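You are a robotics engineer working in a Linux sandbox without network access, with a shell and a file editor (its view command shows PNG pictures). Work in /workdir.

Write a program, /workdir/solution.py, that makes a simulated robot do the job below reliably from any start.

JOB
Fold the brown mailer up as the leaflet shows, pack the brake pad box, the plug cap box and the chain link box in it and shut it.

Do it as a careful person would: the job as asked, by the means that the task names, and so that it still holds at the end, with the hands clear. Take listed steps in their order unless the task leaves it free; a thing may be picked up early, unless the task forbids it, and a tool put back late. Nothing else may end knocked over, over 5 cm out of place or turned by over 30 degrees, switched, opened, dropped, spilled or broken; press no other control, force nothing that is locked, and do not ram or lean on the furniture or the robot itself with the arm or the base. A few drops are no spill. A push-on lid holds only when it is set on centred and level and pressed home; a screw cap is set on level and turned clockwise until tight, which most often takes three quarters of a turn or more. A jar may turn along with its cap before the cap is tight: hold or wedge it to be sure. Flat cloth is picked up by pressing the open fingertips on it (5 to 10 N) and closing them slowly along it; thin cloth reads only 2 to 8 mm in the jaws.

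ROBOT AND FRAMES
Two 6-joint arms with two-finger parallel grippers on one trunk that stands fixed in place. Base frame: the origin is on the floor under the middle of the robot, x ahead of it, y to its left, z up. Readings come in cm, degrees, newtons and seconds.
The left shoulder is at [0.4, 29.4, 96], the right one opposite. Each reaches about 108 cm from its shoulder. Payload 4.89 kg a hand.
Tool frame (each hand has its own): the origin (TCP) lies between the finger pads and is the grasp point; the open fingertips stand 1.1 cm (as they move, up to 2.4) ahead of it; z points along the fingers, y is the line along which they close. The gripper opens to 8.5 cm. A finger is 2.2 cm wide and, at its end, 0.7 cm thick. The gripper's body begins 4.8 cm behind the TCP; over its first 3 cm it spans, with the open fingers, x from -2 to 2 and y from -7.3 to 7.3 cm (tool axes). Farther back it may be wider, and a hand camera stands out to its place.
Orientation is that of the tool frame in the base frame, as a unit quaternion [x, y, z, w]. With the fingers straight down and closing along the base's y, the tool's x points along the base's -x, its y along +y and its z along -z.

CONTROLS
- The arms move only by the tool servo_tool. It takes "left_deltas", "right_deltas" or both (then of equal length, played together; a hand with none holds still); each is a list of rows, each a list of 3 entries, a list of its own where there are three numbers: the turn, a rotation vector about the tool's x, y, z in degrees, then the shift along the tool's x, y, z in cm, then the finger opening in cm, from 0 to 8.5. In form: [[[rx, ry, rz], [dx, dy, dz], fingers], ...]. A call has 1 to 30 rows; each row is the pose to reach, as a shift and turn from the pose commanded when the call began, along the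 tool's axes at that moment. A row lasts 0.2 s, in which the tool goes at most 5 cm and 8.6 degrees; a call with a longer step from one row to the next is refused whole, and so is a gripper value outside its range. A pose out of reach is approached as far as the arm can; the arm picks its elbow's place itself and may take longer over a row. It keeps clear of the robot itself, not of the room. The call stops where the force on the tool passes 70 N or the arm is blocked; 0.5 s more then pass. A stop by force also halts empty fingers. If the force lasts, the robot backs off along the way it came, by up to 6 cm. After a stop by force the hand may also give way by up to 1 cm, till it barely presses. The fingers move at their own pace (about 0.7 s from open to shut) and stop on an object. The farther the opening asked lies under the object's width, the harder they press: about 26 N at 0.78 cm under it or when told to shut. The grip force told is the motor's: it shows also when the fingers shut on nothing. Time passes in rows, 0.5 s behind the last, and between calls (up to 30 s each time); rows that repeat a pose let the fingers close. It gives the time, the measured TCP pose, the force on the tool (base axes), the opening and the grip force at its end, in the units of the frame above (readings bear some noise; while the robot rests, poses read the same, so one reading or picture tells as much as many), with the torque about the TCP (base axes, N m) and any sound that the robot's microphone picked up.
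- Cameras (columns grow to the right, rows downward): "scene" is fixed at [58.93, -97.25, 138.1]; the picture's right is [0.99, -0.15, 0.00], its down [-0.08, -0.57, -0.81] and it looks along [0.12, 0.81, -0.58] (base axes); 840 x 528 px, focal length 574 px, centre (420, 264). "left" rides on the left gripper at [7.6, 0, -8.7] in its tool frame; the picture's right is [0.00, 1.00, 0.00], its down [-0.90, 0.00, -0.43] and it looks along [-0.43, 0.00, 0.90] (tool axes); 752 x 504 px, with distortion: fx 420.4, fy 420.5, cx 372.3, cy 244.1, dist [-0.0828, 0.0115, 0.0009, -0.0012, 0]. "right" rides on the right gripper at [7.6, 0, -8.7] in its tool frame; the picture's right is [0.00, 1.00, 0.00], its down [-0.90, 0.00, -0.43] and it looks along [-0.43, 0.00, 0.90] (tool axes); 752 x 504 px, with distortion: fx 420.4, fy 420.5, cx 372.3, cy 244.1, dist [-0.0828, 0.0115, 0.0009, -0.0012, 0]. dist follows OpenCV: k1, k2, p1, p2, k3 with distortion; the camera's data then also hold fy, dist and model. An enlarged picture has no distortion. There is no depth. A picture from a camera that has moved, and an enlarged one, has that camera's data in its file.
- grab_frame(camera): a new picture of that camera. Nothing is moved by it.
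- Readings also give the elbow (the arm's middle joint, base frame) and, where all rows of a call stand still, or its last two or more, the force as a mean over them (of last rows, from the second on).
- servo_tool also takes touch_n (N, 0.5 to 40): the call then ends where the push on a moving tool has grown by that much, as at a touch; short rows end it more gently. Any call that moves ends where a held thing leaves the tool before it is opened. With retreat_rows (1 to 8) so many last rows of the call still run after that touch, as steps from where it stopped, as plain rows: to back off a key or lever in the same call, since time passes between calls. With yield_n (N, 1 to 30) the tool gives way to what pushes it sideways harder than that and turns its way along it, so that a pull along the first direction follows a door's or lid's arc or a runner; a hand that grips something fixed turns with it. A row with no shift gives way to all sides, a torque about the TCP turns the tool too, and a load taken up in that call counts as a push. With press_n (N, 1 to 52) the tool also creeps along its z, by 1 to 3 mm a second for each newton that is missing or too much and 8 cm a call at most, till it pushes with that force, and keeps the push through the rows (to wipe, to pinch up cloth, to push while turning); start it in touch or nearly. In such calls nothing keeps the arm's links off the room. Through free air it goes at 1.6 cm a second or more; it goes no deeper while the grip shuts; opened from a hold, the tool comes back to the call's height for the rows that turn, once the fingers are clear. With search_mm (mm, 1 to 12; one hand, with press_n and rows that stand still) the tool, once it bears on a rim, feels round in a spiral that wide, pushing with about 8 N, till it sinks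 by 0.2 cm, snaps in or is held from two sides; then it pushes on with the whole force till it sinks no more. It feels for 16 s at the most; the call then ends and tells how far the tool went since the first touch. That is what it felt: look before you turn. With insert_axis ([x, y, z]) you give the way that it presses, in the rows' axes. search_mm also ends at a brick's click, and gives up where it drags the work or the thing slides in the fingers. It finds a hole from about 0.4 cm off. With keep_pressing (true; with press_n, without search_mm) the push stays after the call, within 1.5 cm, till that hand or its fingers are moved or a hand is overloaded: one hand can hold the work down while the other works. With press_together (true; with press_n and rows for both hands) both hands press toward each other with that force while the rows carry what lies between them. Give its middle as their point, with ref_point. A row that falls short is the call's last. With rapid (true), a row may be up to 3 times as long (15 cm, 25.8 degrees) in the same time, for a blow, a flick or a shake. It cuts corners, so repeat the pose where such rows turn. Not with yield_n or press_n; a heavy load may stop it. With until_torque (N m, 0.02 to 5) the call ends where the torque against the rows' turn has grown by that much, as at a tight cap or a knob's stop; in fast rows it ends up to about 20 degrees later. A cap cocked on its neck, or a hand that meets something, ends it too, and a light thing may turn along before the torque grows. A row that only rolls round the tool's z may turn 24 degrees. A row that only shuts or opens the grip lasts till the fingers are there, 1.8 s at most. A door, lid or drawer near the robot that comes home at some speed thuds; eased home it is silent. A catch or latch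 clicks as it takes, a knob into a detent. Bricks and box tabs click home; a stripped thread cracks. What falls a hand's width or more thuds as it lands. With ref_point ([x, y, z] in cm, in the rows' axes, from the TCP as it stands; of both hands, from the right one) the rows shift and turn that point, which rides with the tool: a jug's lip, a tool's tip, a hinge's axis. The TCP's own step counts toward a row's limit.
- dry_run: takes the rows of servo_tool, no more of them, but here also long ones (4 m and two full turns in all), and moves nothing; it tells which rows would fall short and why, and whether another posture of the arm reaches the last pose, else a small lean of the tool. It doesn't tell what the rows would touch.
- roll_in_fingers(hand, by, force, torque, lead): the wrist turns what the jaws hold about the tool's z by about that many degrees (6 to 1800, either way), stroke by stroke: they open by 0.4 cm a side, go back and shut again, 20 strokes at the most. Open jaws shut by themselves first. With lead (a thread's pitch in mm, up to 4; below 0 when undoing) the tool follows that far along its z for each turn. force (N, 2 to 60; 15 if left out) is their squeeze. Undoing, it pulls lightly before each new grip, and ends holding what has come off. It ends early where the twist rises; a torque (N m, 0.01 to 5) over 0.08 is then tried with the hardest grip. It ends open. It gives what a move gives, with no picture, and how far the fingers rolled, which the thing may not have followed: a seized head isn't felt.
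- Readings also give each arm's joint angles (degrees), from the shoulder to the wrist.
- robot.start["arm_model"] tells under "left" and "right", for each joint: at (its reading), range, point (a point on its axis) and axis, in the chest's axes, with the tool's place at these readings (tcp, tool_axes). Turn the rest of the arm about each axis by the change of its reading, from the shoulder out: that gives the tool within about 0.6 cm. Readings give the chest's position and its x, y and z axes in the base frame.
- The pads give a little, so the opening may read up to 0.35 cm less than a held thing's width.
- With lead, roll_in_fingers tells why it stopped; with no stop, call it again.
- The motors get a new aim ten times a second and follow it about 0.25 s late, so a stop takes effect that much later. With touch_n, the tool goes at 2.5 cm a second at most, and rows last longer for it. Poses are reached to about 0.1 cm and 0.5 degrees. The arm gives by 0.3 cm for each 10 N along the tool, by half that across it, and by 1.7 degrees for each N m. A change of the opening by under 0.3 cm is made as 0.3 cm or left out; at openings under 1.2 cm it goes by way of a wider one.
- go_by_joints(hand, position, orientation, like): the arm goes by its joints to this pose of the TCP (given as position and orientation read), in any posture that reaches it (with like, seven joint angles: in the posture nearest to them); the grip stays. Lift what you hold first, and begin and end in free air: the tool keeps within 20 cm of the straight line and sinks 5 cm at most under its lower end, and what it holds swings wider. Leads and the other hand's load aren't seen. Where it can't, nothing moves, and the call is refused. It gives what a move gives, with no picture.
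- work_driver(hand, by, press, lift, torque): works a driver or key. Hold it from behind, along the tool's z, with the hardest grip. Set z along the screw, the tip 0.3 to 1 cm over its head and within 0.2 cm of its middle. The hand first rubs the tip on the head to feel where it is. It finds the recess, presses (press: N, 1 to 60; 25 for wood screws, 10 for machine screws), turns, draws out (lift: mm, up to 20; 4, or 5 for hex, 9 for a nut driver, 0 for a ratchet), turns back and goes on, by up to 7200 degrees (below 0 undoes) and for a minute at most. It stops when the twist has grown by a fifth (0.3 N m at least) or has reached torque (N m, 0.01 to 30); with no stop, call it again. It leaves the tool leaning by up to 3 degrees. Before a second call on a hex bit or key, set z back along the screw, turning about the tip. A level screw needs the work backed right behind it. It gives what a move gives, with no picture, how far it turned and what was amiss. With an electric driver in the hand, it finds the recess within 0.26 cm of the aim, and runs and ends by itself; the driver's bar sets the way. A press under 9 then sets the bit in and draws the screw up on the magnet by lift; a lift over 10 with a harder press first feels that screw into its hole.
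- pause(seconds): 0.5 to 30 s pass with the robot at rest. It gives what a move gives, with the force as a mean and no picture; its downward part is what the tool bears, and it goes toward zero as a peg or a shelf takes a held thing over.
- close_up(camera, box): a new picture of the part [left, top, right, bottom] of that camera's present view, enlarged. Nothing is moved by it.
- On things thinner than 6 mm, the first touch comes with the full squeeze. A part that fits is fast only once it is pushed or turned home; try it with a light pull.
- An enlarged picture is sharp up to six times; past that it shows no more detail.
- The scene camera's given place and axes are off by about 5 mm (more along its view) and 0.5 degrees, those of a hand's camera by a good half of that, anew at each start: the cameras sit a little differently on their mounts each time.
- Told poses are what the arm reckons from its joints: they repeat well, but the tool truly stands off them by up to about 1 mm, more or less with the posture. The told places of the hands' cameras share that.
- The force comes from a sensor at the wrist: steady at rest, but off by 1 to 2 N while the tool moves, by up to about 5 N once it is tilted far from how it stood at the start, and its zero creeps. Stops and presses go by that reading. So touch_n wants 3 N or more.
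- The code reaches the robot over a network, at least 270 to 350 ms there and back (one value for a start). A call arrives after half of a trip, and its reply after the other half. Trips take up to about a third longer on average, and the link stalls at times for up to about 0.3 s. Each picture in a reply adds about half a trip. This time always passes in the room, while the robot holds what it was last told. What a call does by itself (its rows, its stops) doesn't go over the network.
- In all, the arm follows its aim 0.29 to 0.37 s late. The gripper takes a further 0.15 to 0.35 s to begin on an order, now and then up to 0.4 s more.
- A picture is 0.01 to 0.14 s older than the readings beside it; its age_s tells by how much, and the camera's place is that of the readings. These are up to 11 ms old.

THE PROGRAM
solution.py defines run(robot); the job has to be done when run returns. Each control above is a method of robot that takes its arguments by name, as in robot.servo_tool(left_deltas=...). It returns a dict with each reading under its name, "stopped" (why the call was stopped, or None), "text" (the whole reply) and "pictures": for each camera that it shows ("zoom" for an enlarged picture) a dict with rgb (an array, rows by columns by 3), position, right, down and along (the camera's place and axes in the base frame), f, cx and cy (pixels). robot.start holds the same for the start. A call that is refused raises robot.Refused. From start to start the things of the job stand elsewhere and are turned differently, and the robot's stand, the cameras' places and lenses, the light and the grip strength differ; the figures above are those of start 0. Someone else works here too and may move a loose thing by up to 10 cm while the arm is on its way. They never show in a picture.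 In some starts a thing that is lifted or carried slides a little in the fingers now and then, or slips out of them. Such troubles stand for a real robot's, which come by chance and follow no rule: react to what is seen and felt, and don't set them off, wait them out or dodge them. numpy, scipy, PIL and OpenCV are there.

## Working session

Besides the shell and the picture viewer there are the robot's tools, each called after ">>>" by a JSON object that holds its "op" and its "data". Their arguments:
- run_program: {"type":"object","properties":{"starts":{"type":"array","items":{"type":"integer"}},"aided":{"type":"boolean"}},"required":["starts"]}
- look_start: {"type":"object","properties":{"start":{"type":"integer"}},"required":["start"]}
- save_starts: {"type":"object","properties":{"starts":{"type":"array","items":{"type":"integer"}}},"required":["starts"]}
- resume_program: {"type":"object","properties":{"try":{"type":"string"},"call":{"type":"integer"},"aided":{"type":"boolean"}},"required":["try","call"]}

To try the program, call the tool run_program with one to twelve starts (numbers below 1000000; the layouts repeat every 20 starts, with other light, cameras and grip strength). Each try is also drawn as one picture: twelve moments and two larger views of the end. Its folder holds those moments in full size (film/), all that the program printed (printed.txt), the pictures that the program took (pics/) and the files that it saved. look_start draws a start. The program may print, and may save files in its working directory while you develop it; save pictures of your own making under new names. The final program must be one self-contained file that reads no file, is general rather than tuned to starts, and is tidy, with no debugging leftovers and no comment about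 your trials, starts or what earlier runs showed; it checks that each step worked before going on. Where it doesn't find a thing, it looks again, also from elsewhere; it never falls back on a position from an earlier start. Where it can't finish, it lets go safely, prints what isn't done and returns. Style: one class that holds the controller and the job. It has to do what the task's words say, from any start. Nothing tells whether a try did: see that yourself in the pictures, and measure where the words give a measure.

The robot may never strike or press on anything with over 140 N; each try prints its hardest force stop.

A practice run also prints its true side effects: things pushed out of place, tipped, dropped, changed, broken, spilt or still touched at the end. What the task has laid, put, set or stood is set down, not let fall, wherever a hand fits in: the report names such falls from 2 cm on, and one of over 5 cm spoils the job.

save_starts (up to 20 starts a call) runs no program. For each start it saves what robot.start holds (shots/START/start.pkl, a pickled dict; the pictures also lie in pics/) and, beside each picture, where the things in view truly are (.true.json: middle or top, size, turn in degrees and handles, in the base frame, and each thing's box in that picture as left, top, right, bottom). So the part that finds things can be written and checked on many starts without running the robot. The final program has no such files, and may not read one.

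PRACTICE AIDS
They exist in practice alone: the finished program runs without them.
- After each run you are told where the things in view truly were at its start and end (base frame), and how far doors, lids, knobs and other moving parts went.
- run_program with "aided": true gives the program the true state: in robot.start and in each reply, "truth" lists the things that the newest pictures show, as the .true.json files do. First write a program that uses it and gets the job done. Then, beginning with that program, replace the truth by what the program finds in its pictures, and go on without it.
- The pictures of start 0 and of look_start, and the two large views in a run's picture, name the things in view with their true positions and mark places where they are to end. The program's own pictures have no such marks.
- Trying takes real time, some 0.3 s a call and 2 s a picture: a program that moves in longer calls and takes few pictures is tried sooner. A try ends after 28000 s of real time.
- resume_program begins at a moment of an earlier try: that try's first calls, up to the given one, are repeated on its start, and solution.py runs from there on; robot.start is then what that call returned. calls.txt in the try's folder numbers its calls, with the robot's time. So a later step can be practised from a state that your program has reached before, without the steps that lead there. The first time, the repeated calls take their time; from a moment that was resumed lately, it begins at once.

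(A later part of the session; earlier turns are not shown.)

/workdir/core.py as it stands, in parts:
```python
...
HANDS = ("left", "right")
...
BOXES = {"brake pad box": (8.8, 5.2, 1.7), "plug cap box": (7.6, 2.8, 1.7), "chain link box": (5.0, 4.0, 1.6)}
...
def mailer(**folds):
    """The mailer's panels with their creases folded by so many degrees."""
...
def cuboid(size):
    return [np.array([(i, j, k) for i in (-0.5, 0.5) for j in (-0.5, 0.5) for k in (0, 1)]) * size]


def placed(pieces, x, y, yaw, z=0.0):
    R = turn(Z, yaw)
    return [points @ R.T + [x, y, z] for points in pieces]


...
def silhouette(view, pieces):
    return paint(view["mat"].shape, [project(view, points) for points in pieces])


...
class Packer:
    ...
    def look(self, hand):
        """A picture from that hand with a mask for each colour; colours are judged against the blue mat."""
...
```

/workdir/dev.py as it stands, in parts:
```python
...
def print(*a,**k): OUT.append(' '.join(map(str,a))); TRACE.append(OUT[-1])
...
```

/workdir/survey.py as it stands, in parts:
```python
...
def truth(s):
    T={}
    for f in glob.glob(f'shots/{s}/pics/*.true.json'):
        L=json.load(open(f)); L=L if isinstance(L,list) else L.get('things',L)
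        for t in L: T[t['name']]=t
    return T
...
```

```bash
cd /workdir && sed -n 420,849p core.py
```

```text
    def hold(self, hand, spot, R, opening=0.0, force=25.0):
        """Press the card down on the table at `spot`; the aim allows for the way the arm gives."""
        self.approach({hand: [self.on_card(spot, R, opening, 0.8)]})
        p, R, g = self.on_card(spot, R, opening, 0)
        outward = unit((p - SHOULDER[hand]) * [1, 1, 0])
        self.move({hand: [(p, R, g), (p - (Z + 0.22 * outward) * force * GIVE, R, g)]}, speed=3)

    def release(self, *hands):
        self.move({h: [(self.pose(h)[0], self.aim[h][1], None), (self.pose(h)[0] + Z * 1.5, self.aim[h][1], None)]
                   for h in hands}, speed=4)

    # ---- moving the small boxes
    def nearer_hand(self, name):
        return "left" if self.boxes[name][1] > 0 else "right"

    def grasp(self, hand, name):
        """The most upright grasp within reach: TCP, tool axes and the width between the jaws."""
        x, y, yaw = self.boxes[name]
        length, width, _ = BOXES[name]
        centre = np.array([x, y, self.table_z])
        home = unit((SHOULDER[hand] - centre) * [1, 1, 0])
        grasps = []
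        for quarter, span in ((0, width), (90, length)):
            along, across = (v * np.sign(v @ home) for v in turn(Z, yaw + quarter).T[:2])
            for pitch, roll in product((6, 14, 22, 30, 38), (0, 8)):
                R = tool(lean(along, pitch) + across * sin(roll), along)
                p = centre + Z * (0.45 + tip_extent(R, -Z, span)) - R[:, 2] * tip_ahead(span)
                excess = np.linalg.norm((p - R[:, 2] * WRIST - SHOULDER[hand])[:2]) - REACH
                if span < 7.8:
                    grasps.append((max(excess, 0) * 30 + pitch + 2 * roll + quarter * span / 10, p, R, span))
        return min(grasps, key=lambda grasp: grasp[0])[1:]

    def holds(self, hand, span):
        return abs(self.state[hand + "_opening"] - span) < 0.55

    def pick(self, name):
        """Look at the box from close by and lift it. Gives the hand and the width held."""
        for _ in range(8):
            hand = self.nearer_hand(name)
            p, R, span = self.grasp(hand, name)
            self.approach({hand: [(p - R[:, 2] * 9, R, min(span + 2.6, 8.5))]}, height=14)
            expected, found = self.boxes[name], self.find_box(name, [self.look(hand)])
            if found is None:
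                self.boxes[name] = self.search(name, lambda views: self.find_box(name, views))
                self.rest(*HANDS)
                continue
            self.boxes[name] = found
            if np.linalg.norm((found - expected)[:2]) > 2.5:
                continue
            p, R, span = self.grasp(hand, name)
            self.move({hand: [(p - R[:, 2] * 3, R, min(span + 2.6, 8.5))]})
            if not self.move({hand: [(p, R, None)]}, speed=2.5, touch_n=8):
                self.move({hand: [(p, R, span - 1.1)] * 7})
                if self.holds(hand, span):
                    self.shift(hand, Z * 2.8, speed=6)
                    if self.holds(hand, span):
                        self.in_hand[hand] = name, span, turn(Z, -found[2]), p - [*found[:2], self.table_z], R
                        return hand
            self.move({hand: [(*self.aim[hand], min(span + 2.6, 8.5))] * 4 + [(p - R[:, 2] * 9, R, None)]})
        raise RuntimeError(f"the {name} could not be picked up")

    def carrying(self, hand, spot, yaw):
        """The pose that has the middle of the held box's underside at `spot` and the camera towards the robot."""
        _, _, undo, offset, R = self.in_hand[hand]
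        S = min((turn(Z, yaw + half) @ undo for half in (0, 180)), key=lambda S: (S @ R)[0, 0])
        return spot + S @ offset, S @ R, None

    def carry(self, hand, spots, yaw, speed=14.0):
        """Tells whether the box is still in the jaws after the move."""
        self.move({hand: [self.carrying(hand, spot, yaw) for spot in spots]}, speed=speed)
        if not self.holds(hand, self.in_hand[hand][1]):
            del self.in_hand[hand]
        return hand in self.in_hand

    def set_down(self, hand, depth):
        """Lower the held box till it rests, at most that far, and let go."""
        self.shift(hand, -Z * depth, speed=1.5, touch_n=4)
        span = self.in_hand.pop(hand)[1]
        p, R = self.aim[hand]
        self.move({hand: [(p, R, span + 0.7)] * 5 + [(p + Z * 2, R, None)]}, speed=4)
        self.shift(hand, Z * 9)

    def clear_way(self):
        """Move aside each box that lies where the blank or the hands will pass."""
        poses = [(*self.origin[:2], self.yaw), *self.rolling_route(), (self.edge + 2, 0, -90)]
        room = clearance(footprint([p for pose in poses for p in placed(mailer(), *pose)]) | (abs(PLAN[..., 1]) < 21))
        moved = False
        for name in sorted(BOXES, key=lambda name: -abs(self.boxes[name][1])):
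            covered = {n: footprint(placed(cuboid(BOXES[n]), *self.boxes[n])) for n in BOXES}
            own, hand = covered.pop(name), self.nearer_hand(name)
            stretch = np.linalg.norm(PLAN - SHOULDER[hand][:2], axis=-1)
            if room[own > 0].min() > 3 and stretch[own > 0].mean() < REACH:
                continue
            free = self.mat | (clearance(own) < 3) & self.table
            margin = np.min([room - 3.5, clearance(1 - free) - 1, clearance(sum(covered.values())) - 3], axis=0)
            margin -= np.hypot(*BOXES[name][:2]) / 2
            merit = np.minimum(margin, 1.5) - 0.03 * np.linalg.norm(PLAN - self.boxes[name][:2], axis=-1)
            best = np.where(stretch < REACH - 3, merit, -99).argmax()
            if margin.flat[best] < -1.5:
                raise RuntimeError(f"there is no room to set the {name} aside")
            spot = np.array([*PLAN.reshape(-1, 2)[best], self.table_z])
            hand = self.pick(name)
            if self.carry(hand, [spot + Z * 2.8, spot + Z * 0.8], 0):
                self.set_down(hand, 1.3)
                self.boxes[name] = np.array([*spot[:2], 0])
            self.rest(hand)
            moved = True
        return moved

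    def pack(self, name):
        x, y, floor = BERTHS[name]
        for _ in range(4):
            hand = self.pick(name)
            gate = self.origin + self.axes @ [SIDE[hand] * 20, -1, 0]
            detour = np.array([gate[0], self.boxes[name][1], self.table_z])

            def berth(height, ahead=0.0):
                return self.origin + self.axes @ [x, y - ahead, height]

            if self.carry(hand, [detour + Z * 2.8, gate + Z * 2.8, gate + Z * 8.5, berth(8.5, 1)], self.yaw + 90):
                self.track_tray([self.look(hand)])
                if self.carry(hand, [berth(8.5), berth(floor + 1.9)], self.yaw + 90, speed=8):
                    self.set_down(hand, 2.4)
            self.move({hand: [self.at([x / 2, -1, 12], tool(lean(-Y, 6), -Y), 8.5)]})
            found = self.find_box(name, [self.look(hand)], floor)
            self.shift(hand, self.axes @ X * SIDE[hand] * 24)
            self.rest(hand)
            if found is not None and all(abs(self.axes.T @ ([*found[:2], 0] - self.origin))[:2] < [8, 5]):
                self.boxes[name] = found
                return
            self.boxes[name] = self.search(name, lambda views: self.find_box(name, views))
            self.rest(*HANDS)
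        raise RuntimeError(f"the {name} could not be packed")

    # ---- moving the flat blank
    def shove(self, corners, route):
        """Set a fingertip into an inside corner of the flat blank on each side, and take it along the route."""
        middle = turn(Z, route[len(route) // 2][2])
        cameras = {h: max((X, -X, Y, -Y), key=lambda v: middle @ v @ (SHOULDER[h] - self.origin)) for h in HANDS}

        def cage(h, gap, height):
            corner = corners[h]
            home = (self.axes.T @ (SHOULDER[h] - self.origin) - corner) * [1, 1, 0]
            inward = np.where(home * corner < 0, home, 0) - corner * 0.01
            R = tool(lean(inward, np.clip((np.linalg.norm(home) - REACH + 3) * 2.6, 0, 30)), cameras[h])
            size = np.abs(R) @ [1.1, 0.65, 0]
            return self.at(corner + np.sign(corner) * (gap + size) + Z * (height + size[2]), R)

        self.approach({h: [cage(h, 1.0, 1.5)] for h in HANDS}, height=10)
        self.move({h: [cage(h, 1.0, -0.06), cage(h, 0.1, -0.06)] for h in HANDS}, speed=2)
        paths = {h: [] for h in HANDS}
        for pose in route:
            self.place(*pose)
            for h in HANDS:
                paths[h].append(cage(h, 0.1, -0.06))
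        self.move(paths, speed=3.5)
        self.move({h: [cage(h, 0.5, 0.2), cage(h, 0.5, 2)] for h in HANDS}, speed=4)

    def rolling_route(self):
        """Poses that turn the lid away from the robot while little of the blank overhangs the edge."""
        def reach(yaw):
            return -np.vstack(placed(mailer(), 0, 0, yaw))[:, 0].min()

        change = wrap(-90 - self.yaw)
        first = self.edge + reach(self.yaw) - self.origin[0]
        last = max(first, 2.0)
        y = (self.origin + self.axes @ PIVOT)[1]
        route = []
        for step in range(1, int(max(abs(change) / 2 + abs(y) / 0.8, (last - first) / 0.3)) + 2):
            yaw = self.yaw + np.sign(change) * np.clip((step - abs(y) / 0.8) * 2, 0, abs(change))
            middle, overhang = np.sign(y) * max(abs(y) - 0.8 * step, 0), min(first + 0.6 * step, last)
            route.append((self.edge + reach(yaw) - overhang, middle - (turn(Z, yaw) @ PIVOT)[1], yaw))
        return route

    def turn_blank(self):
        """Take the blank along its route as far as one hold goes; tells whether that was all the way."""
        def lasts(corner):
            """For how much of the route the hands stay uncrossed and within reach, and with what to spare."""
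            spare = []
            for x, y, yaw in route:
                offset = (turn(Z, yaw) @ corner)[:2]
                stretch = max(np.linalg.norm([x, y] - SIDE[h] * offset - SHOULDER[h][:2]) for h in HANDS)
                spare.append(min(offset[1] - 2, REACH + 10.5 - stretch))
            count = next((i for i, margin in enumerate(spare) if margin < 0), len(spare))
            return count, min(spare[:count], default=0)

        route = self.rolling_route()
        corner = max((CORNER * [i, j, 0] for i in (-1, 1) for j in (-1, 1)), key=lasts)
        count = lasts(corner)[0]
        if not count:
            raise RuntimeError("the blank is out of reach")
        self.shove({"left": corner, "right": -corner}, route[:count])
        return count == len(route)

    def line_up(self):
        """Turn the blank and draw it forward till its front wall hangs over the table's edge."""
        for _ in range(9):
            self.survey()
            if not self.clear_way() and self.turn_blank():
                self.shove({"left": CORNER * [-1, 1, 0], "right": CORNER}, [(self.edge + 2, self.origin[1], -90)])
                if self.agrees(self.search("mailer", self.find_blank)):
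                    return
        raise RuntimeError("the blank could not be brought to the table's edge")

    # ---- folding
    def fold_path(self, hinge, flat, rise, keys, step=6.0):
        """Fingertip poses that push a flap round its crease.

        keys: rows of (angle, radius, offset, back, camera), blended in between."""
        angles = [k[0] for k in keys]
        path = []
        for a in np.linspace(angles[0], angles[-1], int(abs(angles[-1] - angles[0]) / step) + 2):
            radius, offset, back, camera = (
                np.array([np.interp(a, angles, v) for v in np.array([k[i] for k in keys], float).reshape(len(keys), -1).T])
                for i in (1, 2, 3, 4))
            R = tool(back, camera)
            along, normal = flat * cos(a) + rise * sin(a), rise * cos(a) - flat * sin(a)
            tip = hinge + offset + along * radius - normal * (CARD / 2 + tip_extent(R, normal))
            path.append(self.at(tip, R))
        return path

    def tip_blank(self, hand, degrees):
        """Rock the held blank over the table's edge."""
        p, R = self.aim[hand]
        pivot = np.array([self.edge, p[1], self.table_z])
        swings = [turn(-Y, degrees * k) for k in np.linspace(0, 1, 7)[1:]]
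        self.move({hand: [(pivot + S @ (p - pivot), S @ R, None) for S in swings]})

    def raise_back_wall(self):
        hinge, side = np.array([0, 5.65, CARD / 2]), lean(X, 55)
        self.hold("left", [-3, -2], tool(Z, -X), 5.0, force=22)
        self.tip_blank("left", 15)
        path = self.fold_path(hinge, Y, Z, [(12, 20, 5.5 * X, side, Z), (85, 20, 5.5 * X, side, Z)])
        p, R, g = path[0]
        self.approach({"right": [(p + self.axes @ X * 8, R, g), path[0]]})
        self.tip_blank("left", -15)
        self.move({"right": path + path[:3:-1]})

    def crease_back_wall(self):
        hinge, side, upright = np.array([0, 5.65, CARD / 2]), lean(X, 55), lean(X + Y, 18)
        self.release("left")
        self.hold("left", [-19.5, 1.8], tool(lean(-X, 12), -X), 5.0, force=30)
        path = self.fold_path(hinge, Y, Z, [(35, 20, 5.5 * X, side, Z), (108, 20, 5.5 * X, side, Z),
                                            (120, 13, 4 * X, lean(X + 0.7 * Y, 40), -X),
                                            (132, 5.3, 0 * X, upright, -X), (155, 5.3, 0 * X, upright, -X)], step=4)
        self.move({"right": path})
        self.insist("right")
        self.move({"right": path[:9:-1]})
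        self.shift("right", self.axes @ X * 18)
        self.release("left")

    def fold_front_wall(self):
        hinge, low, upright = np.array([5, -5.65, CARD / 2]), lean(-Y, 45), lean(X * 0.7 - Y, 25)
        self.hold("left", [-6.5, 2], tool(lean(-Y, 8), -Y), 8.5, force=30)
        path = self.fold_path(hinge, -Y, Z, [(-15, 5.3, 0 * X, low, -Y), (70, 5.3, 0 * X, low, -Y),
                                             (120, 5.3, 0 * X, upright, -Y), (154, 5.3, 0 * X, upright, -Y)])
        p, R, g = path[0]
        self.rest("right")
        self.approach({"right": [(p + self.axes @ [6, -7, 0], R, g), (p - self.axes @ Y * 5, R, g)]}, height=15)
        self.move({"right": path}, speed=8)
        self.insist("right")
        self.move({"right": path[:13:-1]}, speed=10)
        self.shift("right", self.axes @ [5, -5, 8])

    def fold_ear(self, hand, end):
        """end: -1 for the ear of the front wall, 1 for that of the back wall."""
        out = X * SIDE[hand]
        hinge = out * 8.99 + Y * end * 5.65 + Z * 1.1
        first, last = lean(out, 52), lean(out - 0.2 * Y, 52)
        path = self.fold_path(hinge, out, -Y * end, [(-65, 5.0, 0 * X, first, -Y), (0, 4.0, 0 * X, first, -Y),
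                                                     (90, 3.8, 0 * X, last, -Y), (174, 4.2, 0 * X, last, -Y)], step=9)
        p, R, g = path[0]
        self.approach({hand: [(p + self.axes @ out * 7, R, g), path[0]]}, height=12)
        self.move({hand: path}, speed=6)
        self.move({hand: path[:14:-1]}, speed=8)
        self.shift(hand, self.axes @ (out * 8 + Z * 2))

    def right_wall(self, hand, end):
        """Nudge the front or back wall upright; its crease holds it there."""
        out = X * SIDE[hand]
        hinge, back = out * 7 + Y * end * 5.65 + Z * CARD / 2, lean(out + 0.15 * end * Y, 55)
        path = self.fold_path(hinge, Y * end, Z, [(50, 4.0, 0 * X, back, -Y), (92, 3.8, 0 * X, back, -Y)])
        p, R, g = path[0]
        self.approach({hand: [(p + self.axes @ out * 11, R, g), path[0]]}, height=8)
        self.move({hand: path + path[::-1]}, speed=6)
        self.shift(hand, self.axes @ out * 11)

    def raise_side_wall(self, hand):
        out = X * SIDE[hand]
        hinge, low = out * 9.33 + Z * CARD / 2, lean(-Y, 45)
        path = self.fold_path(hinge, out, Z, [(-17, 11, -3.6 * Y, low, -Y), (15, 11, -3.6 * Y, low, -Y),
                                              (55, 11, -3 * Y, lean(out - Y, 45), -Y), (88, 11.2, -0.8 * Y, lean(out, 5), -Y)])
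        p, R, g = path[0]
        self.approach({hand: [(p - self.axes @ Y * 6, R, g)]}, height=12)
        self.move({hand: path}, speed=10)

    def curl(self, hinge, flat, rise, R, radius, gap, depth, start=0.0):
        """One finger pushes a flap over square; then the jaws slide on, the other finger backing the panel."""
        nose = 1.1 * abs(R[:, 0] @ flat)
        path = []
        for a in np.linspace(start, 84, 13):
            clear = CARD / 2 + max(0, 0.6 * cos(a) - 0.7 * sin(a)) + nose * sin(a)
            corner = flat * (radius * cos(a) + clear * sin(a)) + rise * (radius * sin(a) - clear * cos(a))
            path.append(self.at(hinge + corner - rise * (0.65 + gap / 2), R, gap))
        return path + [self.at(hinge - flat * d + rise * (gap / 2 - behind), R, gap)
                       for behind, d in ((0.57, 0.7), (0.22, 1.7), (0.22, depth))]

    def squeeze(self, hand, seat, rise, thickness, last):
        """Shut the jaws by steps while the backing finger stays at `seat`."""
        R = self.axes.T @ self.aim[hand][1]
        steps = [*np.arange(self.grip[hand] - 0.5, thickness, -0.45)]
        path = [self.at(seat + rise * g / 2, R, g) for g in steps for _ in range(2)]
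        p, R, _ = self.at(seat + rise * thickness / 2, R, thickness)
        self.move({hand: path + [(p, R, last)] * 8})

    def roll_side_wall(self, hand):
        out = X * SIDE[hand]
        hinge = out * 9.33 - 0.8 * Y + 6.66 * Z
        path = self.curl(hinge, Z, -out, tool(Z, -Y), 4.5, 4.5, 4.85)
        self.move({hand: path[:1] * 4 + path}, speed=5)
        self.squeeze(hand, hinge + out * 0.18 - Z * 4.85, -out, 1.0, 0.6)
        self.shift(hand, -Z * 0.9, speed=1.5)
        self.move({hand: [(*self.aim[hand], 0)] * 4})

    def move_box_in(self):
        self.move({h: [(self.pose(h)[0] + Z * 0.1, self.aim[h][1], None)] for h in HANDS}, speed=2)
        self.move({h: [(self.aim[h][0] + X * 6, self.aim[h][1], None)] for h in HANDS}, speed=5)
        self.place(self.origin[0] + 6, self.origin[1], self.yaw)
        self.let_go(*HANDS)

    def let_go(self, *hands, opening=2.2):
        self.move({h: [(*self.aim[h], opening)] * 4 + [(self.aim[h][0] - self.aim[h][1][:, 2] * 8, self.aim[h][1], None)]
                   for h in hands}, speed=10)

    def pinch_side_wall(self, hand):
        spot, R = X * SIDE[hand] * 9 - Y * 2.5, tool(Z, -Y)
        self.approach({hand: [self.at(spot + Z * 9, R, 3.0), self.at(spot + Z * 3, R, 3.0)]}, height=20)
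        self.move({hand: [self.at(spot + Z * 3, R, 1.0)[:2] + (0,)] * 6})

    def fold_wing(self, hand):
        out = X * SIDE[hand]
        hinge = out * 8.19 + Y * 5.8 + Z * 12.2
        path = self.curl(hinge, out, -Y, tool(lean(out, 60), Z), 4.0, 3.6, 3.0, start=-12)
        p, R, g = path[0]
        self.approach({hand: [(p + self.axes @ out * 7, R, g), path[0]]}, height=16)
        self.move({hand: path}, speed=5)
        self.squeeze(hand, hinge - out * 3.0 + Y * 0.18, -Y, 0.5, 0)

    def leave_wing(self, hand):
        """Let the wing spring back while one finger still backs the lid."""
        out = X * SIDE[hand]
        R, seat = self.axes.T @ self.aim[hand][1], out * 5.19 + Y * 6.2 + Z * 12.2
        path = [self.at(seat - Y * g / 2, R, g) for g in np.arange(1.3, 7.4, 0.6) for _ in range(2)]
        p, R, g = path[-1]
        self.move({hand: path + [path[-1]] * 3 + [(p + self.axes @ out * 5, R, g)]}, speed=4)
        self.shift(hand, self.axes @ out * 6)

    def fold_tuck(self, hand):
        hinge = X * SIDE[hand] * 0.8 + Y * 5.8 + Z * 17.63
        path = self.curl(hinge, Z, -Y, tool(Z, X * SIDE[hand]), 4.3, 3.9, 1.65, start=-12)
        p, R, g = path[0]
        self.approach({hand: [(p + self.axes @ X * SIDE[hand] * 14, R, g), path[0]]}, height=20)
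        self.move({hand: path}, speed=5)

    def back_up(self, hand):
        """Set a fingertip behind the back wall, so that the box cannot slide away from the push on the tuck."""
        out = X * SIDE[hand]
        R = tool(lean(out + 0.45 * Y, 52), -Y)
        tip = out * 2.5 + Y * (5.8 + tip_extent(R, -Y)) + Z * 2.8
        self.move({hand: [self.at(tip + out * 14 + Y * 3 + Z * 6, R), self.at(tip + out * 9 + Y * 2.5, R),
                          self.at(tip + Y * 2, R)]})
        self.move({hand: [self.at(tip, R)]}, speed=2)

    def lid_pose(self, hand, angle, setback, tilt, gap):
        """The rear fingertip on the lid, `setback` behind the tuck's crease, with the lid shut by `angle`."""
        along, normal = lean(-Y, angle), lean(-Y, angle - 90)
        touch = X * SIDE[hand] * 0.8 + Y * 5.7 + Z * 6.66 + along * (10.97 - setback) + normal * CARD / 2
        return self.at(touch + lean(-Y, tilt + 90) * gap / 2, tool(lean(-Y, tilt), X * SIDE[hand]), gap)

    def shut_lid(self, hand):
        """One finger swings the lid down, the other keeps the tuck bent till it is inside the front wall."""
        path = []
        for angle in np.linspace(4, 68, 17):
            slant = angle * 36 / 68
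            path.append(self.lid_pose(hand, angle, 3.9 * cos(slant - 64) / sin(64) - 0.23, angle - slant, 3.9))
        path += [self.lid_pose(hand, *key) for key in ((72, 3.4, 20, 3.9), (77, 3.2, 8, 4.4), (82, 3, 0, 4.9), (91.5, 2.8, 0, 4.9))]
        self.move({hand: path}, speed=4)
        self.shift(hand, Z * 5, speed=6)

    # ---- the job
    def fold_walls(self):
        self.rest(*HANDS)
        self.raise_back_wall()
        self.crease_back_wall()
        self.fold_front_wall()
        for end in (-1, 1):
            self.fold_ear("right", end)
        self.release("left")
        self.rest("left")
        self.hold("right", [8.5, -0.4], tool(Z, -Y), 7.0, force=30)
        for end in (-1, 1):
            self.fold_ear("left", end)
        for end in (1, -1):
            self.right_wall("left", end)

    def lock_side_walls(self):
        self.raise_side_wall("left")
        self.roll_side_wall("left")
        self.release("right")
        self.shift("right", Z * 8)
        self.raise_side_wall("right")
        self.roll_side_wall("right")
        self.move_box_in()
        self.rest(*HANDS)

    def shut(self):
        self.track_tray()
        self.rest(*HANDS)
        self.pinch_side_wall("right")
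        self.fold_wing("left")
        self.let_go("right")
        self.shift("right", self.axes @ X * 12)
        self.fold_wing("right")
        self.leave_wing("right")
        self.fold_tuck("right")
        self.leave_wing("left")
        self.back_up("left")
        self.shut_lid("right")
        self.shift("left", self.axes @ [-12, 3, 3])
        self.rest(*HANDS)
```

View /workdir/runs/029_start9/pics/015_right.png

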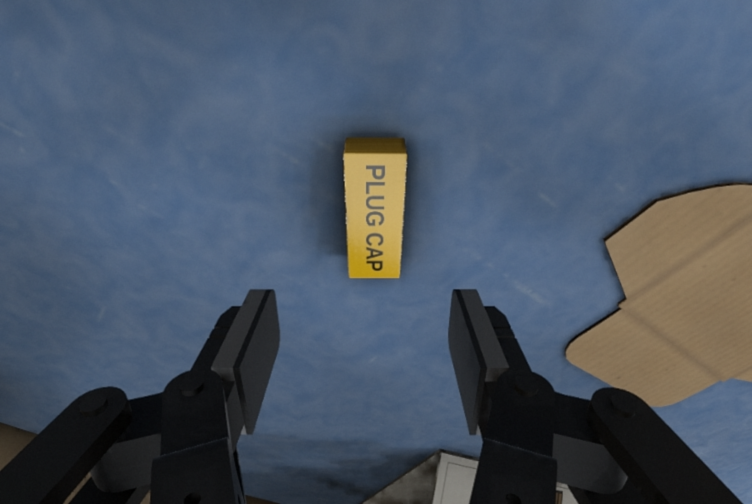

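View /workdir/runs/029_start9/pics/003_right.png

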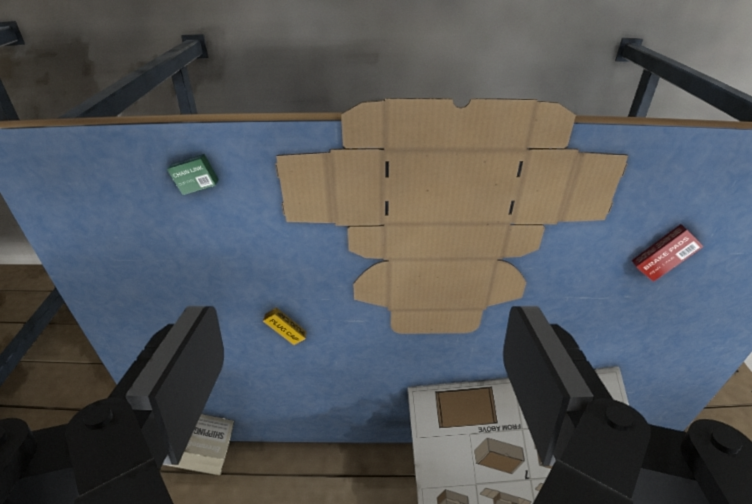

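```bash
cd /workdir && cat > pv.py <<'E'
import json,sys,numpy as np,cv2,pickle,zlib,glob
from core import *
def load(p):
    d=json.load(open(p[:-4]+'.json')); v={k:(np.array(x) if isinstance(x,list) else x) for k,x in d.items()}
    v['rgb']=cv2.imread(p)[:,:,::-1].copy(); return v
class R:
    def __init__(s): s.start=pickle.load(open('shots/0/start.pkl','rb')); s.p=None
    def grab_frame(s,camera): return {'pictures':{camera:load(s.p)}}
def packer(run,n):
    c=Packer(R()); L=pickle.load(open(glob.glob(f'runs/{run}*/state.pkl')[0],'rb')); c.__dict__.update(pickle.loads(zlib.decompress(L[max(k for k in L if k<=n)]))); return c
def view(c,p):
    c.robot.p=p; return c.look('left' if 'left' in p else 'right')
def masks(v):
    o=np.zeros(v['mat'].shape+(3,),np.uint8)
    for k,col in (('pale',(200,200,200)),('mat',(120,50,0)),('card',(60,110,150)),('brake pad box',(0,0,255)),('plug cap box',(0,255,255)),('chain link box',(0,255,0))): o[v[k]>0]=col
    return o
E
cat runs/029_start9/pics/015_right.json | head -c 900; echo
python3 - <<'E'
from pv import *
c=packer('029',11); v=view(c,'runs/029_start9/pics/015_right.png')
rgb=v['rgb'].astype(np.float32); l=np.log(cv2.GaussianBlur(rgb,(0,0),1.0)+6)
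col=np.dstack([l[...,0]-l[...,1],l[...,2]-l[...,1],l[...,1]])-c.mat_colour['right']
for p in [(145,375),(160,355),(190,355),(190,395),(230,355),(230,395),(270,360),(300,680),(100,500),(200,330)]: print(p,rgb[p],col[p].round(2))
cv2.imwrite('tmp/s.png',masks(v))
E
```

```text
{"position": [89.31, -44.51, 92.2], "right": [-0.593, 0.8052, 0.0028], "down": [0.6247, 0.4578, 0.6327], "along": [0.5081, 0.3769, -0.7744], "f": 420.4, "cx": 372.3, "cy": 244.1, "fy": 420.5, "dist": [-0.0828, 0.0115, 0.0009, -0.0012, 0], "model": "radial", "age_s": 0.089}
(145, 375) [74. 57. 19.] [ 0.44 -1.15 -0.53]
(160, 355) [194. 169. 105.] [ 0.34 -0.68  0.49]
(190, 355) [195. 169. 104.] [ 0.34 -0.68  0.49]
(190, 395) [199. 172. 106.] [ 0.34 -0.68  0.5 ]
(230, 355) [196. 166.  89.] [ 0.36 -0.82  0.47]
(230, 395) [201. 172. 100.] [ 0.35 -0.74  0.5 ]
(270, 360) [184. 149.  22.] [ 0.4  -1.92  0.36]
(300, 680) [137. 117.  89.] [ 0.35 -0.48  0.13]
(100, 500) [ 75.  95. 121.] [-0.02  0.01 -0.07]
(200, 330) [52. 64. 77.] [ 0.02 -0.04 -0.44]
```

>>> {"op": "save_starts", "data": {"starts": [20,21,22,23,24,25,26,27,28,29,30,31,32,33,34,35,36,37,38,39]}}

```text
shots/20: start.pkl, pics/000_scene.true.json, pics/000_right.true.json, pics/000_left.true.json
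shots/21: start.pkl, pics/000_scene.true.json, pics/000_right.true.json, pics/000_left.true.json
shots/22: start.pkl, pics/000_scene.true.json, pics/000_right.true.json, pics/000_left.true.json
shots/23: start.pkl, pics/000_scene.true.json, pics/000_right.true.json, pics/000_left.true.json
shots/24: start.pkl, pics/000_scene.true.json, pics/000_right.true.json, pics/000_left.true.json
shots/25: start.pkl, pics/000_scene.true.json, pics/000_right.true.json, pics/000_left.true.json
shots/26: start.pkl, pics/000_scene.true.json, pics/000_right.true.json, pics/000_left.true.json
shots/27: start.pkl, pics/000_scene.true.json, pics/000_right.true.json, pics/000_left.true.json
shots/28: start.pkl, pics/000_scene.true.json, pics/000_right.true.json, pics/000_left.true.json
shots/29: start.pkl, pics/000_scene.true.json, pics/000_right.true.json, pics/000_left.true.json
shots/30: start.pkl, pics/000_scene.true.json, pics/000_right.true.json, pics/000_left.true.json
shots/31: start.pkl, pics/000_scene.true.json, pics/000_right.true.json, pics/000_left.true.json
shots/32: start.pkl, pics/000_scene.true.json, pics/000_right.true.json, pics/000_left.true.json
shots/33: start.pkl, pics/000_scene.true.json, pics/000_right.true.json, pics/000_left.true.json
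shots/34: start.pkl, pics/000_scene.true.json, pics/000_right.true.json, pics/000_left.true.json
shots/35: start.pkl, pics/000_scene.true.json, pics/000_right.true.json, pics/000_left.true.json
shots/36: start.pkl, pics/000_scene.true.json, pics/000_right.true.json, pics/000_left.true.json
shots/37: start.pkl, pics/000_scene.true.json, pics/000_right.true.json, pics/000_left.true.json
shots/38: start.pkl, pics/000_scene.true.json, pics/000_right.true.json, pics/000_left.true.json
shots/39: start.pkl, pics/000_scene.true.json, pics/000_right.true.json, pics/000_left.true.json
```

>>> {"op": "save_starts", "data": {"starts": [40,41,42,43,44,45,46,47,48,49,50,51,52,53,54,55,56,57,58,59]}}

```text
shots/40: start.pkl, pics/000_scene.true.json, pics/000_right.true.json, pics/000_left.true.json
shots/41: start.pkl, pics/000_scene.true.json, pics/000_right.true.json, pics/000_left.true.json
shots/42: start.pkl, pics/000_scene.true.json, pics/000_right.true.json, pics/000_left.true.json
shots/43: start.pkl, pics/000_scene.true.json, pics/000_right.true.json, pics/000_left.true.json
shots/44: start.pkl, pics/000_scene.true.json, pics/000_right.true.json, pics/000_left.true.json
shots/45: start.pkl, pics/000_scene.true.json, pics/000_right.true.json, pics/000_left.true.json
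shots/46: start.pkl, pics/000_scene.true.json, pics/000_right.true.json, pics/000_left.true.json
shots/47: start.pkl, pics/000_scene.true.json, pics/000_right.true.json, pics/000_left.true.json
shots/48: start.pkl, pics/000_scene.true.json, pics/000_right.true.json, pics/000_left.true.json
shots/49: start.pkl, pics/000_scene.true.json, pics/000_right.true.json, pics/000_left.true.json
shots/50: start.pkl, pics/000_scene.true.json, pics/000_right.true.json, pics/000_left.true.json
shots/51: start.pkl, pics/000_scene.true.json, pics/000_right.true.json, pics/000_left.true.json
shots/52: start.pkl, pics/000_scene.true.json, pics/000_right.true.json, pics/000_left.true.json
shots/53: start.pkl, pics/000_scene.true.json, pics/000_right.true.json, pics/000_left.true.json
shots/54: start.pkl, pics/000_scene.true.json, pics/000_right.true.json, pics/000_left.true.json
shots/55: start.pkl, pics/000_scene.true.json, pics/000_right.true.json, pics/000_left.true.json
shots/56: start.pkl, pics/000_scene.true.json, pics/000_right.true.json, pics/000_left.true.json
shots/57: start.pkl, pics/000_scene.true.json, pics/000_right.true.json, pics/000_left.true.json
shots/58: start.pkl, pics/000_scene.true.json, pics/000_right.true.json, pics/000_left.true.json
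shots/59: start.pkl, pics/000_scene.true.json, pics/000_right.true.json, pics/000_left.true.json
```

```bash
cd /workdir && cat vtest.py survey.py | head -70; ls shots/0 shots/0/pics; python3 -c "
import json;d=json.load(open('shots/1/pics/000_right.true.json'));print([t for t in (d if isinstance(d,list) else d['things']) if 'box' in t['name']][:2])"
```

```text
from survey import truth
from core import *
import pickle,time,sys,glob
class R:
    def __init__(s,st): s.start=st
    def grab_frame(s,camera): return s.start
for s in sorted(int(d.split('/')[1]) for d in glob.glob('shots/*')):
    T=truth(s); c=Packer(R(pickle.load(open(f'shots/{s}/start.pkl','rb')))); t0=time.time()
    views=[c.look(h) for h in HANDS]
    p=c.find_blank(views); t=T['brown mailer']
    out=f"{s} edge {c.find_edge(views):.1f} blank "+('None' if p is None else str(np.round([p[0]-t['centre'][0],p[1]-t['centre'][1],wrap(p[2]-t['yaw']),p[3]-74],1)))
    mat=from_above(views,'mat',74); solid = cv2.morphologyEx(mat, cv2.MORPH_OPEN, np.ones((5, 5), np.uint8)); c.table = paint(solid.shape, [np.argwhere(solid)[:, ::-1]])
    for n in BOXES:
        p=c.find_box(n,views); t=T[n]
        out+=' | '+('None' if p is None else str(np.round([p[0]-t['centre'][0],p[1]-t['centre'][1],wrap(p[2]-t['yaw'],180)],1)))
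    print(out,f'{time.time()-t0:.1f}s')
import json,glob,pickle,numpy as np,cv2
from tl import *
from core import *
from core_v1 import OUTLINE
from tl import project
def truth(s):
    T={}
    for f in glob.glob(f'shots/{s}/pics/*.true.json'):
        L=json.load(open(f)); L=L if isinstance(L,list) else L.get('things',L)
        for t in L: T[t['name']]=t
    return T
if __name__=='__main__':
    ims=[]
    for s in range(20):
        T=truth(s); st=pickle.load(open(f'shots/{s}/start.pkl','rb'))
        c=st['pictures']['scene']
        im=ortho(c,(0,0),-90,74,(-80,80),(45,135),2.4)
        f=lambda n:(f"{T[n]['centre'][0]:.0f},{T[n]['centre'][1]:.0f},{T[n].get('yaw',0):.0f}" if n in T else '-')
        print(s,'|'.join(f(n) for n in ('brown mailer','brake pad box','plug cap box','chain link box')),[ (n,T[n].get('centre')) for n in T if 'mailer' not in n and ' box' not in n],np.round(st['left_position']),np.round(st['right_position']),np.round(c['position']))
        cv2.putText(im,str(s),(3,20),0,0.7,(255,255,0),2); ims.append(im)
    save('tmp/o.png',np.vstack([np.hstack(ims[i:i+4]) for i in range(0,20,4)]))
shots/0:
pics
start.pkl

shots/0/pics:
000_left.json
000_left.png
000_left.true.json
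000_right.json
000_right.png
000_right.true.json
000_scene.json
000_scene.png
000_scene.true.json
[{'name': 'brake pad box', 'centre': [75.5, 36.8, 74.8], 'size': [8.8, 5.2, 1.7], 'yaw': 22.0, 'tilt': 0, 'foot_top_z': [74.0, 75.7]}, {'name': 'plug cap box', 'centre': [90.6, -15.3, 74.8], 'size': [7.6, 2.8, 1.7], 'yaw': 104.0, 'tilt': 0, 'foot_top_z': [74.0, 75.7]}]
```

```bash
cd /workdir && cat > stats.py <<'E'
from survey import truth
from core import *
import pickle,glob
class R:
    def __init__(s,st): s.start=st
    def grab_frame(s,camera): return s.start
def feats(c,h,v):
    f, cx, cy = v["f"], v["cx"], v["cy"]
    rgb = cv2.undistort(v["rgb"], np.array([[f, 0, cx], [0, v.get("fy", f), cy], [0, 0, 1]]), np.array(v.get("dist", np.zeros(5))), None, np.array([[f, 0, cx], [0, f, cy], [0, 0, 1]]))
    red, green, blue = np.log(cv2.GaussianBlur(rgb.astype(np.float32), (0, 0), 1.0) + 6).transpose(2, 0, 1)
    return np.dstack([red - green, blue - green, green])-c.mat_colour[h],rgb
D={k:[] for k in ['card',*BOXES]}; crops=[]
for s in range(60):
    T=truth(s); c=Packer(R(pickle.load(open(f'shots/{s}/start.pkl','rb'))))
    for h in HANDS:
        v=c.look(h); F,rgb=feats(c,h,v); dark=cv2.dilate((rgb.max(axis=2)<60).astype(np.uint8),np.ones((5,5)))>0
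        fing=np.zeros(dark.shape,bool); fing[295:,:235]=1; fing[295:,495:]=1
        for n in D:
            t=T.get('brown mailer' if n=='card' else n)
            if not t: continue
            P=placed(mailer() if n=='card' else [cuboid(BOXES[n])[0][1::2]],*t['centre'][:2],t['yaw'],74)
            m=cv2.erode(silhouette(v,P),np.ones((9,9)))>0; m&=~fing
            if m.sum()>60:
                D[n].append((s,h,F[m][::max(1,m.sum()//2000)]))
pickle.dump(D,open('tmp/D.pkl','wb'))
E
python3 stats.py && python3 - <<'E'
import pickle,numpy as np,cv2
D=pickle.load(open('/workdir/tmp/D.pkl','rb'))
im=np.zeros((600,1200,3),np.uint8)
cols={'card':(60,110,150),'brake pad box':(0,0,255),'plug cap box':(0,255,255),'chain link box':(0,255,0)}
for n in list(D)[1:]+['card']:
    F=np.vstack([f for _,_,f in D[n]])
    u=((F[:,0]+0.7)*230).astype(int).clip(0,599); v=((0.3-F[:,1])*300).astype(int).clip(0,599); im[v,u]=cols[n]
    if n in('card','plug cap box'):
        u=((F[:,2]+1)*280).astype(int).clip(0,599)+600; im[v,u]=cols[n]
for b in np.arange(0,-1.7,-0.2): cv2.putText(im,f'{b:.1f}',(0,int((0.3-b)*300)),0,0.4,(255,255,255))
for r in np.arange(-0.6,1.9,0.2): cv2.putText(im,f'{r:.1f}',(int((r+0.7)*230),12),0,0.4,(255,255,255))
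for r in np.arange(-1,1.1,0.2): cv2.putText(im,f'{r:.1f}',(int((r+1)*280+600),12),0,0.4,(255,255,255))
cv2.imwrite('/workdir/tmp/s.png',im)
for n in ('card','plug cap box'):
    Y=[]
    for s,h,F in D[n]:
        y=np.exp(2.2*F[:,2])*(1-np.exp(2.2*(F[:,1]+0.23))); Y.append(np.percentile(y,[30,50,90]))
    Y=np.array(Y); print(n,len(Y),np.percentile(Y,[0,5,25,50,75,95,100],axis=0).T.round(2))
E
```

```text
card 120 [[0.41 0.46 0.5  0.53 0.59 0.64 0.75]
 [0.44 0.48 0.52 0.56 0.61 0.69 0.82]
 [0.48 0.53 0.57 0.61 0.67 0.79 0.93]]
plug cap box 61 [[0.87 1.01 1.14 1.23 1.32 1.49 1.6 ]
 [1.22 1.25 1.48 1.65 1.8  2.   2.14]
 [1.73 1.8  1.92 2.   2.19 2.38 2.46]]
```

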